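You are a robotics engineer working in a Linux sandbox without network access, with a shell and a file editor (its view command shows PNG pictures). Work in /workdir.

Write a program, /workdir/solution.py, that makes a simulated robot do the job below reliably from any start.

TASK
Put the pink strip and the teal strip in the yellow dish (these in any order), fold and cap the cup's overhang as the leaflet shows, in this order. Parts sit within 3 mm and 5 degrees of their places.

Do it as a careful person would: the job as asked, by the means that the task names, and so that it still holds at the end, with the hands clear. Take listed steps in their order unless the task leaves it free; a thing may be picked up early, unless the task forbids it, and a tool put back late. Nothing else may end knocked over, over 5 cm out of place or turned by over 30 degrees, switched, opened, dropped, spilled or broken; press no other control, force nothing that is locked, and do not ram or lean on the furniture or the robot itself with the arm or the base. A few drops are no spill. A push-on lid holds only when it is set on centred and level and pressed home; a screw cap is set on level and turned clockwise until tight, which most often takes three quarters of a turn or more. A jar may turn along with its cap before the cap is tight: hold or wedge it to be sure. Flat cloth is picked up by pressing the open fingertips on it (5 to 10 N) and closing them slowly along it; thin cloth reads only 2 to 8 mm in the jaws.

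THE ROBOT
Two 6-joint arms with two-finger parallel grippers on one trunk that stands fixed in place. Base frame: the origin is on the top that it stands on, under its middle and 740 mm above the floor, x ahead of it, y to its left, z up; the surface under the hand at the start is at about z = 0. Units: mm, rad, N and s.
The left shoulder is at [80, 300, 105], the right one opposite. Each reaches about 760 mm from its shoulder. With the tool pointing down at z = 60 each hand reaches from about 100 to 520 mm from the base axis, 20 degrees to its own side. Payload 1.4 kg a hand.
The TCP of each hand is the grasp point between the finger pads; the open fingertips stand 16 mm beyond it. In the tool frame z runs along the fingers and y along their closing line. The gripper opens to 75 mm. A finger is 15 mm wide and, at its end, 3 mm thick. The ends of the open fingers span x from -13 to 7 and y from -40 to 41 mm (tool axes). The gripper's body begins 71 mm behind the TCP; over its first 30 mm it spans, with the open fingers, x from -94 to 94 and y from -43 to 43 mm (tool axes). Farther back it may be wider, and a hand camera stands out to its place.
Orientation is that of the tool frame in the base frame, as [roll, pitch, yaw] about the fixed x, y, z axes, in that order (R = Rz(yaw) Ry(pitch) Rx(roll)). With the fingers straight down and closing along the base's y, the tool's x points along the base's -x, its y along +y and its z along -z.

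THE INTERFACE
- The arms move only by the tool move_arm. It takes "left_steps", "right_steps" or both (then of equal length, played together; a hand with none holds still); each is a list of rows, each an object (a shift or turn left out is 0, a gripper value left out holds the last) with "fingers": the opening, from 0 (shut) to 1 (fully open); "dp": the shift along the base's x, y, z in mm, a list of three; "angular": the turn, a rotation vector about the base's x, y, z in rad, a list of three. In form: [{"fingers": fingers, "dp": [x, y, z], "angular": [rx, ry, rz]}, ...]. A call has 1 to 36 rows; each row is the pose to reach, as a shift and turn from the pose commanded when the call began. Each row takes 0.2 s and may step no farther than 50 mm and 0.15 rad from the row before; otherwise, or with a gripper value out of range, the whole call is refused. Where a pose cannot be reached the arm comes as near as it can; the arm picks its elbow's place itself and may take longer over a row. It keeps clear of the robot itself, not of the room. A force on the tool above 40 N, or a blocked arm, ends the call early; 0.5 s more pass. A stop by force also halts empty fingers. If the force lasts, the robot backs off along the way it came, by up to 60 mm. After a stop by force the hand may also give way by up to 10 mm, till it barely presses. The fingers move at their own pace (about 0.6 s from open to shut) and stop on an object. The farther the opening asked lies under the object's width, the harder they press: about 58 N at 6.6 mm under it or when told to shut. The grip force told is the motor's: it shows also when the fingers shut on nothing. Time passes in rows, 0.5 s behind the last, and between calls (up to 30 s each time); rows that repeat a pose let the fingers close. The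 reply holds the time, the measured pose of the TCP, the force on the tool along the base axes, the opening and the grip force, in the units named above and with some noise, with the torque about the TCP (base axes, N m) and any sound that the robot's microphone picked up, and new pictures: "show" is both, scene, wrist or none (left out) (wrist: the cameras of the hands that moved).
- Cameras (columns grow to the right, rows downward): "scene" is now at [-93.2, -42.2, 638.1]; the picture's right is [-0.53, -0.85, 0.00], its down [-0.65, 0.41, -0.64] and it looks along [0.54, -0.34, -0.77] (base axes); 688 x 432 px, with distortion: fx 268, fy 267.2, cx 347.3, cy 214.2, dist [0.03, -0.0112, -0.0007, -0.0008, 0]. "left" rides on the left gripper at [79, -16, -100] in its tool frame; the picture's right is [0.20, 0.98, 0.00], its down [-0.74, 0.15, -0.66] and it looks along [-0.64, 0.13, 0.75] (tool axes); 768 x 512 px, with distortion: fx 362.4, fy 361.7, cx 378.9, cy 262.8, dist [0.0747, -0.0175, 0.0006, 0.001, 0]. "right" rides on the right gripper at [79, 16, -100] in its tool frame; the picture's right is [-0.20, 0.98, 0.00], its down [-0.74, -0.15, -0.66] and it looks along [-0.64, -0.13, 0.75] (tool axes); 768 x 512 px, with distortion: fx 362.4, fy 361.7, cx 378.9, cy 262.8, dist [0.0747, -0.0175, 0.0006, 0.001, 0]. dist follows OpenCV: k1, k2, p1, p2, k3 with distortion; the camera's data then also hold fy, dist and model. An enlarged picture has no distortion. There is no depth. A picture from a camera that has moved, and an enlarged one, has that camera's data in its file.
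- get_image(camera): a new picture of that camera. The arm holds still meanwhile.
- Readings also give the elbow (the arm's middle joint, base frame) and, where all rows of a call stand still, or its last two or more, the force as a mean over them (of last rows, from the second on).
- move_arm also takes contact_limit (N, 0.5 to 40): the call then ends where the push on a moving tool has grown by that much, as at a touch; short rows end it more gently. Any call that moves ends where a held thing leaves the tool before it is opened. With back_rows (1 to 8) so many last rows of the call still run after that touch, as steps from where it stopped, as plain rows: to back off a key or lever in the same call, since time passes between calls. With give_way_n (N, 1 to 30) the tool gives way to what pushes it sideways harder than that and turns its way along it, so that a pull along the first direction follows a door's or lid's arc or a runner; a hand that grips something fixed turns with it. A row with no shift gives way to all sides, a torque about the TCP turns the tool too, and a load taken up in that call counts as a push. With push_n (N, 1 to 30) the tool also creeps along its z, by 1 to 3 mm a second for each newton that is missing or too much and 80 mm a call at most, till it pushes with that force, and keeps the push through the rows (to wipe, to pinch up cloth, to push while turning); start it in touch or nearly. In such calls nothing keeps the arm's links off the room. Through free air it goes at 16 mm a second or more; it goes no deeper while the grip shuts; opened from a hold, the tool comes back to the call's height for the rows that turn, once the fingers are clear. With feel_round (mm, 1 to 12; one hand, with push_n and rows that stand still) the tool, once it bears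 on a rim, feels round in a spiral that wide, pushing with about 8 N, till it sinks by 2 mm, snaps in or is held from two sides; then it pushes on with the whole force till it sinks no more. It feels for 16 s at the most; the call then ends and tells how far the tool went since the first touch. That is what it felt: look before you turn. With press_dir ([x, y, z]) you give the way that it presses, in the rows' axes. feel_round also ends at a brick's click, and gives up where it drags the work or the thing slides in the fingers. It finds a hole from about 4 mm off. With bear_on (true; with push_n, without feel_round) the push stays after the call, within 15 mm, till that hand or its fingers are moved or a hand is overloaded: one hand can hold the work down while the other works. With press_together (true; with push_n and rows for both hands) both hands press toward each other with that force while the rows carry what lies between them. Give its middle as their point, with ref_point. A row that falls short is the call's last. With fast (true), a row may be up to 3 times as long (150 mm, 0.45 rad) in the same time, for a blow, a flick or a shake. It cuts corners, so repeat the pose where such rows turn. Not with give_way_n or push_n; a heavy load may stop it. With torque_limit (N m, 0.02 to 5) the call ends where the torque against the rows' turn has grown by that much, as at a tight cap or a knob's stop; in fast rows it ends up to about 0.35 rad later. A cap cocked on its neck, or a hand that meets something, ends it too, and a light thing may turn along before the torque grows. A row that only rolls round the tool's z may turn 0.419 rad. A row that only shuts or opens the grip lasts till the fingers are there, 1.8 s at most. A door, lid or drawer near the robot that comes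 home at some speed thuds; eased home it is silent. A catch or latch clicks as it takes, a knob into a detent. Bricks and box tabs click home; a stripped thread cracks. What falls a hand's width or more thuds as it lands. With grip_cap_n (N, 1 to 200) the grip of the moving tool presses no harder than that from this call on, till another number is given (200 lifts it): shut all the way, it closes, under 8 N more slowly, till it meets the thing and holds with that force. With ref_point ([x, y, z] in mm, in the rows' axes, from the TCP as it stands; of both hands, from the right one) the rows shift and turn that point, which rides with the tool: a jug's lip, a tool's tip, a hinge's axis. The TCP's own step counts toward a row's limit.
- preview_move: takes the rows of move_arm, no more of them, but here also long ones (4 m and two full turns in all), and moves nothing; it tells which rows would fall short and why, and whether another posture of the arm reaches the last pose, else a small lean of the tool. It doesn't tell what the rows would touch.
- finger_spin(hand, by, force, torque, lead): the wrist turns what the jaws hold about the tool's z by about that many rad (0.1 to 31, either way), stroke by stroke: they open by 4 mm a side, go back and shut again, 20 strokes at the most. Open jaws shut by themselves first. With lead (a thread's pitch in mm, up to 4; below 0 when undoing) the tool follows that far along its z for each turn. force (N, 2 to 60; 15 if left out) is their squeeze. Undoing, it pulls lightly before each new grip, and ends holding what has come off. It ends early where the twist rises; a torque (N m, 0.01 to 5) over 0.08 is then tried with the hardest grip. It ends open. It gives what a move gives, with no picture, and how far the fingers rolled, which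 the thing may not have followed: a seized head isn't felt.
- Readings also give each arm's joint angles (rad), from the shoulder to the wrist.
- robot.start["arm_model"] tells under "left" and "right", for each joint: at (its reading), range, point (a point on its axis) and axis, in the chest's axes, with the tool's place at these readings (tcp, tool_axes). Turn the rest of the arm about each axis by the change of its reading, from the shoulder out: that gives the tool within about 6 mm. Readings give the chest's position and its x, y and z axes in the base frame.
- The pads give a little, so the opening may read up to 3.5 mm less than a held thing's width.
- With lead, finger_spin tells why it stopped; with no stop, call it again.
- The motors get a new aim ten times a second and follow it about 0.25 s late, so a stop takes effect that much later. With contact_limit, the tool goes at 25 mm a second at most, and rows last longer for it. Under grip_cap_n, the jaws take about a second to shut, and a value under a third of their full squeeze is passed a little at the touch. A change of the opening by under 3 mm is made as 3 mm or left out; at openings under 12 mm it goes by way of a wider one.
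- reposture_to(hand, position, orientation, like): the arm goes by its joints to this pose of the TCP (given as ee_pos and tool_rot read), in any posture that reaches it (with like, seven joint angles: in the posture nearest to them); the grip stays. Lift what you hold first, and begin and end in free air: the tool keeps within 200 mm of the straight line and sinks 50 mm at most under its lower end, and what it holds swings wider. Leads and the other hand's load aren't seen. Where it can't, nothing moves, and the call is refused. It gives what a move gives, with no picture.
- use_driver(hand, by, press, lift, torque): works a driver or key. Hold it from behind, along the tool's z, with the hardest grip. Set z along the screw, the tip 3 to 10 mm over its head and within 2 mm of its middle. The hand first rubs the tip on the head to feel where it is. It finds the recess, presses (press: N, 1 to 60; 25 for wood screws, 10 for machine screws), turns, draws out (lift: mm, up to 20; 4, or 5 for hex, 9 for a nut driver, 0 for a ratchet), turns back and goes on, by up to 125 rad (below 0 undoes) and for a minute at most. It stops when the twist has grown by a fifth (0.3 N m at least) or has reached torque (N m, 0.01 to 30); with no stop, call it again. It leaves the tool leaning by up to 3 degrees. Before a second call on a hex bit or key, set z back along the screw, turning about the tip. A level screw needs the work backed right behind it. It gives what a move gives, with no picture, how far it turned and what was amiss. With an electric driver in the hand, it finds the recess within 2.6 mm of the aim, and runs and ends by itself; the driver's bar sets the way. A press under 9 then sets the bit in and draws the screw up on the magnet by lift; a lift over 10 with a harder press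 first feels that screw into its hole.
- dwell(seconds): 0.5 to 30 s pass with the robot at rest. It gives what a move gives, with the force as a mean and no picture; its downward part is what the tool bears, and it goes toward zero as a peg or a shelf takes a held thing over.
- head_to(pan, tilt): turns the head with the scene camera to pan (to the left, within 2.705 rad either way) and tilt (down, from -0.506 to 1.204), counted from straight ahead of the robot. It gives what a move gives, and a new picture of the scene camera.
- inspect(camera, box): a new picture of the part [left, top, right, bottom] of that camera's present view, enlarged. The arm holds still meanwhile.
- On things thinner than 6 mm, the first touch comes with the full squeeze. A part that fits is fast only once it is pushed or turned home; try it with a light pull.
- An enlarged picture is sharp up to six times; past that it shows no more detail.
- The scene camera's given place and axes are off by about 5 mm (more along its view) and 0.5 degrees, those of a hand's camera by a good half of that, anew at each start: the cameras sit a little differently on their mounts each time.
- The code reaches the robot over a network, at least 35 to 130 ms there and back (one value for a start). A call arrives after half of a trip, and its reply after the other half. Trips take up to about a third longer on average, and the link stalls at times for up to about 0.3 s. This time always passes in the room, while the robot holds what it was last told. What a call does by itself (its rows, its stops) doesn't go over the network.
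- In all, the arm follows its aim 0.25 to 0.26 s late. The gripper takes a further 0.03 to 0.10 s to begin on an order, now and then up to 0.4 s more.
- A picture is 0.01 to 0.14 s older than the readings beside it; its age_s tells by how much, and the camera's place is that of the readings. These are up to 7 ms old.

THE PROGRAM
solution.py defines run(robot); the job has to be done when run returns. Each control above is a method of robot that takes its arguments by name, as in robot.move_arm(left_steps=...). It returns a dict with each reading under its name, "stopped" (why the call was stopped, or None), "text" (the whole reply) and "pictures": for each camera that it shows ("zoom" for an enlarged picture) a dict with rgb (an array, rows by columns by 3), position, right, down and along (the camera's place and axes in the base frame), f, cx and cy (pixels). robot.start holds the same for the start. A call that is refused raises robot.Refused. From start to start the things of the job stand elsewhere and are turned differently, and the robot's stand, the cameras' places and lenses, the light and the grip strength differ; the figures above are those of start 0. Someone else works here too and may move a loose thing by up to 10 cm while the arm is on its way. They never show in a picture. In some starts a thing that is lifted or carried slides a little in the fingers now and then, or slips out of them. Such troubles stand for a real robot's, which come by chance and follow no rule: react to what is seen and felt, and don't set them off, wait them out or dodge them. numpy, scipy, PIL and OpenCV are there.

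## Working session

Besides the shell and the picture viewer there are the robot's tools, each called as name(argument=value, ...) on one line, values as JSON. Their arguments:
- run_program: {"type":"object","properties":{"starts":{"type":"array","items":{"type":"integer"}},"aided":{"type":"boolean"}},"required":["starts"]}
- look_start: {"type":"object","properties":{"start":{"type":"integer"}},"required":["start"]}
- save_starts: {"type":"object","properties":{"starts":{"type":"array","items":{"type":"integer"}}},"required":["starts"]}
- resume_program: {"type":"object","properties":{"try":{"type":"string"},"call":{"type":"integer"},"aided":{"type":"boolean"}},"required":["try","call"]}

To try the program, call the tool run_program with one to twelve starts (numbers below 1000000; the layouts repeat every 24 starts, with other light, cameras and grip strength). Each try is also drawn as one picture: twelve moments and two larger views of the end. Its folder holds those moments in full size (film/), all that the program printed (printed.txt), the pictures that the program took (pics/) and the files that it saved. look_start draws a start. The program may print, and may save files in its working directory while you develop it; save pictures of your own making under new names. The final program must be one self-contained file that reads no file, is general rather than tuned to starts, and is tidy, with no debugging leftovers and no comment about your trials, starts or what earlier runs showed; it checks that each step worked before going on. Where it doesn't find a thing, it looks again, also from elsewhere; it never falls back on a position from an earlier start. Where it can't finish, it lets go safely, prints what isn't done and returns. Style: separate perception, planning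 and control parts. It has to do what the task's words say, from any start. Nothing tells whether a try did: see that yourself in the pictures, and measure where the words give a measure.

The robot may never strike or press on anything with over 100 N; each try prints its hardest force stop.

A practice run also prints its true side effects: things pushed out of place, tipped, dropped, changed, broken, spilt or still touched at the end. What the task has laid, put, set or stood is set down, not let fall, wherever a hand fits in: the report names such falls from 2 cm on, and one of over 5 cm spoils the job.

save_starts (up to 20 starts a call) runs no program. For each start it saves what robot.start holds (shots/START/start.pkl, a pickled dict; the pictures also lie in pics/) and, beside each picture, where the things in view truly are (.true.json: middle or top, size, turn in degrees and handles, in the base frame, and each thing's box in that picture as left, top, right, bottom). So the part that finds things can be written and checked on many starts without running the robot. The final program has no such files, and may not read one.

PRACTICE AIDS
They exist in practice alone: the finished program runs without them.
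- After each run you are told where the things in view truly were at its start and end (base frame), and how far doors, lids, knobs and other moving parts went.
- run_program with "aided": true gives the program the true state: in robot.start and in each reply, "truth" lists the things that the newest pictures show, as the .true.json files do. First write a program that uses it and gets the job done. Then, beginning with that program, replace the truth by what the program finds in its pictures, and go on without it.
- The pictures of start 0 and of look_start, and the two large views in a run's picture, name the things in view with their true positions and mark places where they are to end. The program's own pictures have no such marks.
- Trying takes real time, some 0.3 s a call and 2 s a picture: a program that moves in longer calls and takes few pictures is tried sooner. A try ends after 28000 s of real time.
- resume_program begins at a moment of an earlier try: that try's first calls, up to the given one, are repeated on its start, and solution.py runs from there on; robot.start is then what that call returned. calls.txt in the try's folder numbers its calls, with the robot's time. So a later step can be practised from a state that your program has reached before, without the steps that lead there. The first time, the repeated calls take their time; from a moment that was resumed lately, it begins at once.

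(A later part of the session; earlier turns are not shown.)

```bash
cd /workdir && sed -n 1,420p solution.py
```

```text
"""Lay two strips in the dish, set the cup on its peg, fold its tabs and press its cap on.

The right arm does the job, guided by its hand camera. Units: mm, rad, N.
Parts: geometry, models, perception, planning, control, the job.
"""
import contextlib
import itertools
import re

import cv2
import numpy as np
from scipy.ndimage import map_coordinates
from scipy.optimize import least_squares
from scipy.spatial.transform import Rotation

# ================================================================ geometry

UP = np.array([0.0, 0.0, 1.0])
DEG = np.pi / 180


def unit(v):
    v = np.asarray(v, float)
    return v / np.linalg.norm(v, axis=-1, keepdims=True)


def rot(vector):
    return Rotation.from_rotvec(vector).as_matrix()


def rotvec(matrix):
    return Rotation.from_matrix(matrix).as_rotvec()


def axis_turn(axis, angle):
    c, s = np.cos(angle), np.sin(angle)
    i, j = (axis + 1) % 3, (axis + 2) % 3
    matrix = np.eye(3)
    matrix[i, i], matrix[i, j], matrix[j, i], matrix[j, j] = c, -s, s, c
    return matrix


def turn_onto(a, b):
    """The least turn that takes direction a to direction b."""
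    axis = np.cross(unit(a), unit(b))
    size = np.linalg.norm(axis)
    return rot(axis / max(size, 1e-9) * np.arctan2(size, unit(a) @ unit(b)))


def heading(angle):
    return np.array([np.cos(angle), np.sin(angle), 0.0])


def degrees(first, last, step):
    return np.arange(first, last + step / 2, step) * DEG


class Pose:
    """A rigid frame: origin p and axes in the columns of R."""

    def __init__(self, p=(0, 0, 0), R=None):
        self.p = np.array(p, float)
        self.R = np.eye(3) if R is None else np.array(R, float)

    def __mul__(self, other):
        return Pose(self.p + self.R @ other.p, self.R @ other.R)

    def __call__(self, points):
        return np.asarray(points, float) @ self.R.T + self.p

    def inv(self):
        return Pose(-self.R.T @ self.p, self.R.T)

    def shifted(self, dp):
        return Pose(self.p + dp, self.R)

    def nudged(self, twist):
        """Shifted by twist[:3] and turned by twist[3:], both along its own axes."""
        return self * Pose(twist[:3], rot(twist[3:]))

    def towards(self, other, t):
        return Pose(self.p + t * (other.p - self.p), rot(t * rotvec(other.R @ self.R.T)) @ self.R)

    def gap(self, other):
        return np.linalg.norm(other.p - self.p), np.linalg.norm(rotvec(other.R @ self.R.T))


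def placing(local, point, R):
    """The pose with axes R that has its point local at the given point."""
    return Pose(np.asarray(point, float) - R @ local, R)


def tool_axes(azimuth, lean, roll=0.0):
    """Tool pointing down, leaned forward by lean towards azimuth, then rolled about its own z."""
    return axis_turn(2, azimuth) @ axis_turn(1, np.pi - lean) @ axis_turn(2, roll)


def ring(radius, z, count=36):
    angles = np.arange(count) * 2 * np.pi / count
    return np.c_[radius * np.cos(angles), radius * np.sin(angles), np.full(count, z)]


def corners(*spans):
    return np.array(list(itertools.product(*spans)), float)


class Solid:
    """A box, or a cylinder about z, between the corners low and high of a frame."""

    def __init__(self, pose, low, high, rounded=False):
        self.inverse = (pose * Pose(np.add(low, high) / 2)).inv()
        self.half = np.subtract(high, low) / 2
        self.rounded = rounded

    def distance(self, points):
        local = np.abs(self.inverse(points))
        over = local - self.half
        if self.rounded:
            over = np.c_[np.hypot(local[:, 0], local[:, 1]) - self.half[0], over[:, 2]]
        return np.linalg.norm(np.maximum(over, 0), axis=1) + np.minimum(over.max(axis=1), 0)


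def cylinder(pose, radius, bottom, top):
    return Solid(pose, (-radius, -radius, bottom), (radius, radius, top), rounded=True)


# ================================================================ models: the right arm

ARM_BASE = np.array([60.0, -300.0, 0.0])
SHOULDER = np.array([20.0, 0.0, 105.0])
UPPER_ARM = np.array([0.0, 0.0, 264.0])
FOREARM = np.array([-60.0, 0.0, 245.3])
WRIST = np.array([0.0, 0.0, 73.9])
HAND = np.array([44.0, 0.0, 166.4])
JOINT_LOW = np.array([-2.5, -1.5, 0.30, -1.50, 0.12, -2.02])
JOINT_HIGH = np.array([2.5, 2.0, 2.95, 1.52, 3.02, 2.02])
STIFFNESS = np.array([370, 370, 190, 10, 10, 10]) * 1000.0  # N mm a rad
FULL_OPENING = 75.0
FINGERTIP = np.array([6.0, 0.0, 17.0])  # the corner that is lowest when the tool leans forward
# Sections of a finger from its tip back: z, least x, thickness.
FINGER_SECTIONS = np.array([[17.9, -6, 2.8], [-9, -29, 7.6], [-52, -74, 26], [-71, -94, 26]])
CAMERA_AT = np.array([78.2, 16.5, -100.0])


def link_frames(q):
    """Frames of upper arm, forearm, wrist and tool at the joint angles q."""
    swing = axis_turn(2, q[0])
    upper = Pose(ARM_BASE + swing @ SHOULDER, swing @ axis_turn(1, q[1]))
    fore = Pose(upper(UPPER_ARM), swing @ axis_turn(1, q[1] + q[2]))
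    wrist = Pose(fore(FOREARM), swing @ axis_turn(1, q[1] + q[2] + q[3]))
    axes = wrist.R @ axis_turn(0, q[4] - np.pi / 2) @ axis_turn(2, q[5])
    return upper, fore, wrist, Pose(wrist(WRIST) + axes @ HAND, axes)


def tool_at(q):
    return link_frames(q)[3]


def joint_axes(q):
    """A point on each joint's axis, and that axis."""
    upper, fore, wrist, tool = link_frames(q)
    centre = wrist(WRIST)
    return (np.array([ARM_BASE, upper.p, fore.p, wrist.p, centre, centre]),
            np.array([UP, upper.R[:, 1], fore.R[:, 1], wrist.R[:, 1], wrist.R[:, 0], tool.R[:, 2]]))


def bearing_down(q, force):
    """The joint angles to aim at, so that the fingertips at q press straight down with this force."""
    points, axes = joint_axes(q)
    return q + (axes * np.cross(tool_at(q)(FINGERTIP) - points, -force * UP)).sum(axis=1) / STIFFNESS


def joints_for(tool):
    """Joint angles (elbow up, limits aside) that give this tool pose; None if it is too far."""
    centre = tool.p - tool.R @ HAND - ARM_BASE
    q0 = np.arctan2(centre[1], centre[0])
    swing = axis_turn(2, q0)
    axes = swing.T @ tool.R
    pitch = np.arctan2(axes[0, 2], axes[2, 2]) % (2 * np.pi)
    q4 = np.pi / 2 - np.arcsin(np.clip(axes[1, 2], -1, 1))
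    rest = (axis_turn(1, pitch) @ axis_turn(0, q4 - np.pi / 2)).T @ axes
    span = swing.T @ centre - SHOULDER - axis_turn(1, pitch) @ WRIST
    a, b = UPPER_ARM[2], np.linalg.norm(FOREARM)
    cosine = (span @ span - a * a - b * b) / (2 * a * b)
    if abs(cosine) > 1:
        return None
    bend = np.arccos(cosine)
    q1 = np.arctan2(span[0], span[2]) - np.arctan2(b * np.sin(bend), a + b * cosine)
    q2 = bend - np.arctan2(FOREARM[0], FOREARM[2])
    return np.array([q0, q1, q2, pitch - q1 - q2, q4, np.arctan2(rest[1, 0], rest[0, 0])])


def bearing(point):
    """The azimuth of a point as seen from the arm's base."""
    return np.arctan2(point[1] - ARM_BASE[1], point[0] - ARM_BASE[0])


def hand_pieces(opening):
    """Convex pieces of the fingers and of the gripper's body, in the tool frame."""
    pieces = [corners((-94, 8), (-46, 46), (-101, -62))]
    for side in (-1, 1):
        sections = [np.array([[5.4, 0, z], [5.4, thick, z], [x, 0, z], [x, 2.8, z], [max(x, -44), thick, z]])
                    for z, x, thick in FINGER_SECTIONS]
        pieces += [(np.vstack(pair) + [0, 0.51 * opening, 0]) * [1, side, 1] for pair in zip(sections, sections[1:])]
    return pieces


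def beads(start, end, radius, count):
    """Spheres (x, y, z, radius) along a line."""
    return np.c_[np.linspace(start, end, count), np.full(count, radius)]


def finger_spheres(opening):
    spheres = []
    for z in (16, 9, 1, -9, -22, -37, -52, -64):
        x, thick = (np.interp(-z, -FINGER_SECTIONS[:, 0], FINGER_SECTIONS[:, k]) for k in (1, 2))
        for y in (-opening / 2, opening / 2):
            outer = y + np.copysign(thick - 1, y)
            spheres += [beads((5.5, y, z), (x + 1, y, z), 1, 2 + int(-x / 18)),
                        beads((5.5, outer, z), (max(x + 1, -44), outer, z), 1, 2 + int(-x / 30))]
    return np.vstack(spheres)


PALM_SPHERES = np.vstack([
    np.c_[corners((-86, -58, -30, -2), (-35, -12, 12, 35), (-72, -90)), np.full(32, 9)],
    beads((-44, 0, -120), (-44, 0, -166), 35, 3),
    beads((5, 3, -118), (60, 13, -104), 7, 4),
    beads(CAMERA_AT, CAMERA_AT, 16, 1)])
WRIST_SPHERES = np.vstack([beads((0, -10, 0), (0, 10, 0), 38, 2), beads((0, 0, 74), (-60, 0, 74), 36, 3)])
FOREARM_SPHERES = np.vstack([beads((0, -10, 0), (0, 10, 0), 45, 2), beads((-55, 0, 50), (-60, 0, 215), 32, 6)])


# ================================================================ models: the things

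CUP_RADIUS, CUP_HALF = 27.0, 82.5  # the cup's z runs from its mouth to its foot
TAB_LENGTH = 10.0
TAB_ANGLES = (22.5 + 45 * np.arange(8)) * DEG
PEG_TOP, FOOT_HEIGHT = 181.0, 195.5  # the cup's foot stands this high once it is on the peg
CUP_ON_PEG = FOOT_HEIGHT - CUP_HALF
CAP_RADIUS, CAP_HEIGHT, CAP_SKIRT = 30.0, 12.0, 5.5  # laid on the foot, its skirt hangs so far over it
DISH_HALF, DISH_FLOOR, DISH_RIM = np.array([100.0, 70.0]), 4.0, 30.0
BOARD_HALF, BOARD_TOP = np.array([105.0, 120.0]), 8.0  # the dish and the cap stand on the board
CUP_ON_REST = Pose((-5, 0, 50), [[0, 0, 1], [0, -1, 0], [1, 0, 0]])
STRIPS = ("pink", "teal")
STRIP_WIDTH, TAIL_LENGTH = 5.9, 17.0
# Where a strip's helix begins (at its tail) and ends on the cup: z and angle.
STRIP_RUNS = {"pink": ((-53.0, 0.15), (65.3, 0.723)), "teal": ((65.0, -0.729), (-58.5, -0.139))}


class Strip:
    """A strip's shape. Its frame stands where the tail's straight part begins: z along the tail, y through its face."""

    def __init__(self, begin, end):
        z, angle = np.linspace(begin, end, 7).T
        outward = np.c_[np.cos(angle), np.sin(angle), 0 * z]
        spine = outward * (CUP_RADIUS + 0.4) + np.outer(z, UP)
        across = unit(np.cross(np.gradient(spine, axis=0, edge_order=2), outward))
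        inward = UP * np.sign(z[-1] - z[0])
        tail, edge = unit(outward[0] - 0.27 * inward), np.cross(inward, outward[0])
        bend = spine[0] + 3.7 * outward[0] - 3.0 * inward
        self.on_cup = Pose(bend, np.array([edge, np.cross(tail, edge), tail]).T)
        spine = np.vstack([bend + tail * TAIL_LENGTH, bend, spine])
        across = np.vstack([edge, edge, across]) * STRIP_WIDTH / 2
        own = self.on_cup.inv()
        self.spine = own(spine)
        edges = np.stack([own(spine - across), own(spine + across)], axis=1)
        self.pieces = [np.vstack(pair) for pair in zip(edges, edges[1:])]


def rounded_rectangle(half, radius, z):
    arc = ring(radius, z, 24)[:7]
    quarter = arc + [half[0] - radius, half[1] - radius, 0]
    return np.vstack([quarter * [a, b, 1] for a in (1, -1) for b in (1, -1)])


def vee_half(x, side):
    """One side of a V-shaped block of the rest."""
    faces = (x - 6, x + 6)
    return np.vstack([corners(faces, (0, 30 * side), (8, 12)), corners(faces, (21 * side, 30 * side), (33,))])


STRIP_SHAPES = {name: Strip(*run) for name, run in STRIP_RUNS.items()}
# Convex pieces whose joint outline is each thing's outline in a picture.
PIECES = {
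    "rest": [corners((-109.8, 109.8), (-49.9, 49.9), (0, 7.9)), corners((-97, -87), (-22, 22), (8, 45))]
            + [vee_half(x, side) for x in (-50, 50) for side in (-1, 1)],
    "board": [corners(*np.outer(BOARD_HALF, (-1, 1)), (0, BOARD_TOP))],
    "cup": [np.vstack([ring(CUP_RADIUS, -CUP_HALF, 48), ring(CUP_RADIUS, CUP_HALF, 48)])],
    "peg": [np.vstack([ring(18, 54.2), ring(22.1, 59.3), ring(22.1, 172.4), ring(16.2, PEG_TOP)])],
    "dish": [np.vstack([rounded_rectangle(DISH_HALF - inset, 13, z)
                        for inset, z in ((2.5, 4.5), (0.2, 9.5), (0, 29.2))])],
    "cap": [np.vstack([ring(29.85, 0, 48), ring(29.85, 10.5, 48), ring(28.4, CAP_HEIGHT, 48)])],
    **{name: shape.pieces for name, shape in STRIP_SHAPES.items()}}
MIDDLES = {name: np.vstack(pieces).mean(axis=0) for name, pieces in PIECES.items()}
# Spheres that cover a thing while it is carried.
LOAD_SPHERES = {
    "cup": beads((0, 0, -68), (0, 0, 76), 30, 7),
    "cap": np.c_[ring(25, 6, 12), np.full(12, 7)],
    **{name: np.c_[shape.spine, np.full(len(shape.spine), 3)] for name, shape in STRIP_SHAPES.items()}}


def solids_of(name, pose):
    """What the arm has to keep clear of, for a thing at this pose."""
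    if name == "rest":
        return [Solid(pose, (-110, -50, 0), (110, 50, 8)), Solid(pose, (-97, -22, 0), (-87, 22, 45)),
                Solid(pose, (-56, -30, 0), (-44, 30, 33)), Solid(pose, (44, -30, 0), (56, 30, 33))]
    if name == "cup":
        return [cylinder(pose, CUP_RADIUS, -CUP_HALF, CUP_HALF + TAB_LENGTH)]
    if name == "peg":
        return [cylinder(pose, 82, 0, 18), cylinder(pose, 22, 0, PEG_TOP)]
    if name == "dish":
        x, y = DISH_HALF
        return [Solid(pose, low + (0,), high + (DISH_RIM,)) for low, high in (
            ((-x, -y), (8 - x, y)), ((x - 8, -y), (x, y)), ((-x, -y), (x, 8 - y)), ((-x, y - 8), (x, y)))]
    if name == "board":
        return [Solid(pose, (*-BOARD_HALF, 0), (*BOARD_HALF, BOARD_TOP))]
    if name == "cap":
        return [cylinder(pose, CAP_RADIUS, 0, CAP_HEIGHT)]
    spine = STRIP_SHAPES[name].spine
    return [Solid(pose, (-3, -1, 0), (3, 1, TAIL_LENGTH)),
            cylinder(pose * Pose(spine[2], turn_onto(UP, spine[-1] - spine[2])), 3, 0, 122)]


# ================================================================ perception: pictures

# Hue from, hue to (degrees), least and most saturation, least brightness.
COLOURS = {"peg": (240, 292, 0.28, 1.0, 0.08), "dish": (43, 68, 0.36, 1.0, 0.15), "rest": (22, 41, 0.30, 0.64, 0.13),
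           "board": (22, 41, 0.25, 0.68, 0.13), "cap": (26, 44, 0.65, 1.0, 0.10), "pink": (320, 347, 0.28, 1.0, 0.15),
           "teal": (163, 188, 0.35, 1.0, 0.10)}
# By how much a strip shifts the hue of the dish, even when it is seen edge-on.
TINTS = {"pink": (-90, -10), "teal": (25, 150)}
NEAREST = 10.0  # nothing shows that is nearer to the camera


def clipped(pieces):
    """Convex pieces, given in the camera's frame, without what lies behind the camera."""
    for piece in pieces:
        front, back = piece[piece[:, 2] >= NEAREST], piece[piece[:, 2] < NEAREST, None]
        if len(front):
            cuts = back + (front - back) * (NEAREST - back[..., 2:]) / (front - back)[..., 2:]
            yield np.vstack([front, *cuts])


class Picture:
    """A picture of the hand's camera, undistorted and white balanced."""

    def __init__(self, shot, white):
        self.K = np.array([[shot["f"], 0, shot["cx"]], [0, shot["fy"], shot["cy"]], [0, 0, 1]])
        dist = np.array(shot["dist"], float)
        self.rgb = cv2.undistort(shot["rgb"], self.K, dist).astype(np.float32) / white.astype(np.float32)
        covered = cv2.undistort(np.full(self.rgb.shape[:2], 255, np.uint8), self.K, dist) == 255
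        self.frame = cv2.erode(covered.astype(np.uint8), np.ones((9, 9)), borderValue=0) > 0
        self.hsv = cv2.cvtColor(cv2.GaussianBlur(self.rgb, (0, 0), 0.8) / 255, cv2.COLOR_RGB2HSV)
        self.masks = {}
        shades = cv2.GaussianBlur(np.sqrt(self.rgb), (0, 0), 1)
        self.contrast = np.linalg.norm(np.concatenate(np.gradient(shades, axis=(0, 1)), axis=-1), axis=-1)
        self.edges = self.contrast > 0.17

    def mask(self, name):
        """The pixels that have this thing's colour."""
        if name not in self.masks:
            hue, saturation, value = self.hsv.transpose(2, 0, 1)
            h0, h1, s0, s1, v0 = COLOURS[name]
            self.masks[name] = (hue > h0) & (hue < h1) & (saturation > s0) & (saturation <= s1) & (value > v0)
        return self.masks[name]

    def pixels(self, points):
        """Where points of the camera's frame show."""
        return points[..., :2] / np.maximum(points[..., 2:], NEAREST) * self.K[[0, 1], [0, 1]] + self.K[:2, 2]

    def rays(self, pixels):
        flat = (np.asarray(pixels, float) - self.K[:2, 2]) / self.K[[0, 1], [0, 1]]
        return np.concatenate([flat, np.ones_like(flat[..., :1])], axis=-1)

    def silhouette(self, pieces, margin=0, scale=1.0):
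        """The pixels covered by convex pieces that are given in the camera's frame."""
        image = np.zeros([round(n * scale) for n in self.frame.shape], np.uint8)
        for piece in clipped(pieces):
            hull = cv2.convexHull((self.pixels(piece) * scale * 8).astype(np.int32))
            cv2.fillConvexPoly(image, hull, 1, shift=3)
            if margin:
                cv2.polylines(image, [hull], True, 1, 2 * margin + 1, shift=3)
        return image > 0

    def holds(self, region, pixels):
        """Whether each of the pixels lies in a region of the picture."""
        index = np.round(pixels).astype(int)
        inside = ((index >= 0) & (index < region.shape[::-1])).all(axis=-1)
        index = np.where(inside[..., None], index, 0)
        return inside & region[index[..., 1], index[..., 0]]

    def colours_at(self, pixels):
        where = [pixels[..., 1], pixels[..., 0]]
        return np.stack([map_coordinates(self.rgb[..., k], where, order=1, mode="nearest") for k in range(3)], axis=-1)

    def outline(self, mask, region):
        """Points where a mask's border runs along an edge within a region, set on that edge to a part of a pixel."""
        contours = cv2.findContours(mask.astype(np.uint8), cv2.RETR_LIST, cv2.CHAIN_APPROX_NONE)[0]
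        points = np.vstack([np.zeros((0, 2), int)] + [c[::3, 0] for c in contours if len(c) > 30])
        points = points[self.holds(region, points)]
        soft = cv2.GaussianBlur(mask.astype(np.float32), (0, 0), 1.5)
        slope = np.stack([cv2.Sobel(soft, -1, 1, 0), cv2.Sobel(soft, -1, 0, 1)], axis=-1)[points[:, 1], points[:, 0]]
        outward = -slope / (np.linalg.norm(slope, axis=1, keepdims=True) + 1e-6)
        steps = np.arange(-2.5, 3.51, 0.25)
        colours = self.colours_at(points[:, None] + steps[:, None] * outward[:, None])
        colours -= colours[:, :2].mean(axis=1, keepdims=True)
        change = colours[:, -2:].mean(axis=1, keepdims=True)
        outside = (colours * change).sum(axis=2) / ((change ** 2).sum(axis=2) + 1e-6)
        points = points + (steps[-1] + 0.125 - np.clip(outside, 0, 1).sum(axis=1) * 0.25)[:, None] * outward
        return points[self.holds(self.edges, points) & (np.linalg.norm(change[:, 0], axis=1) > 9)]


def nearest_on_outline(picture, pieces, points):
    """For each image point: its signed distance from the joint outline of convex pieces (given in the
    camera's frame), and the outward normal and the point in space of the outline there."""
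    rows = np.arange(len(points))
    distance, normal, source = np.full(len(points), 1e6), np.zeros((len(points), 2)), np.zeros((len(points), 3))
    for piece in clipped(pieces):
        pixels = picture.pixels(piece)
        order = cv2.convexHull(pixels.astype(np.float32), returnPoints=False)[:, 0]
```

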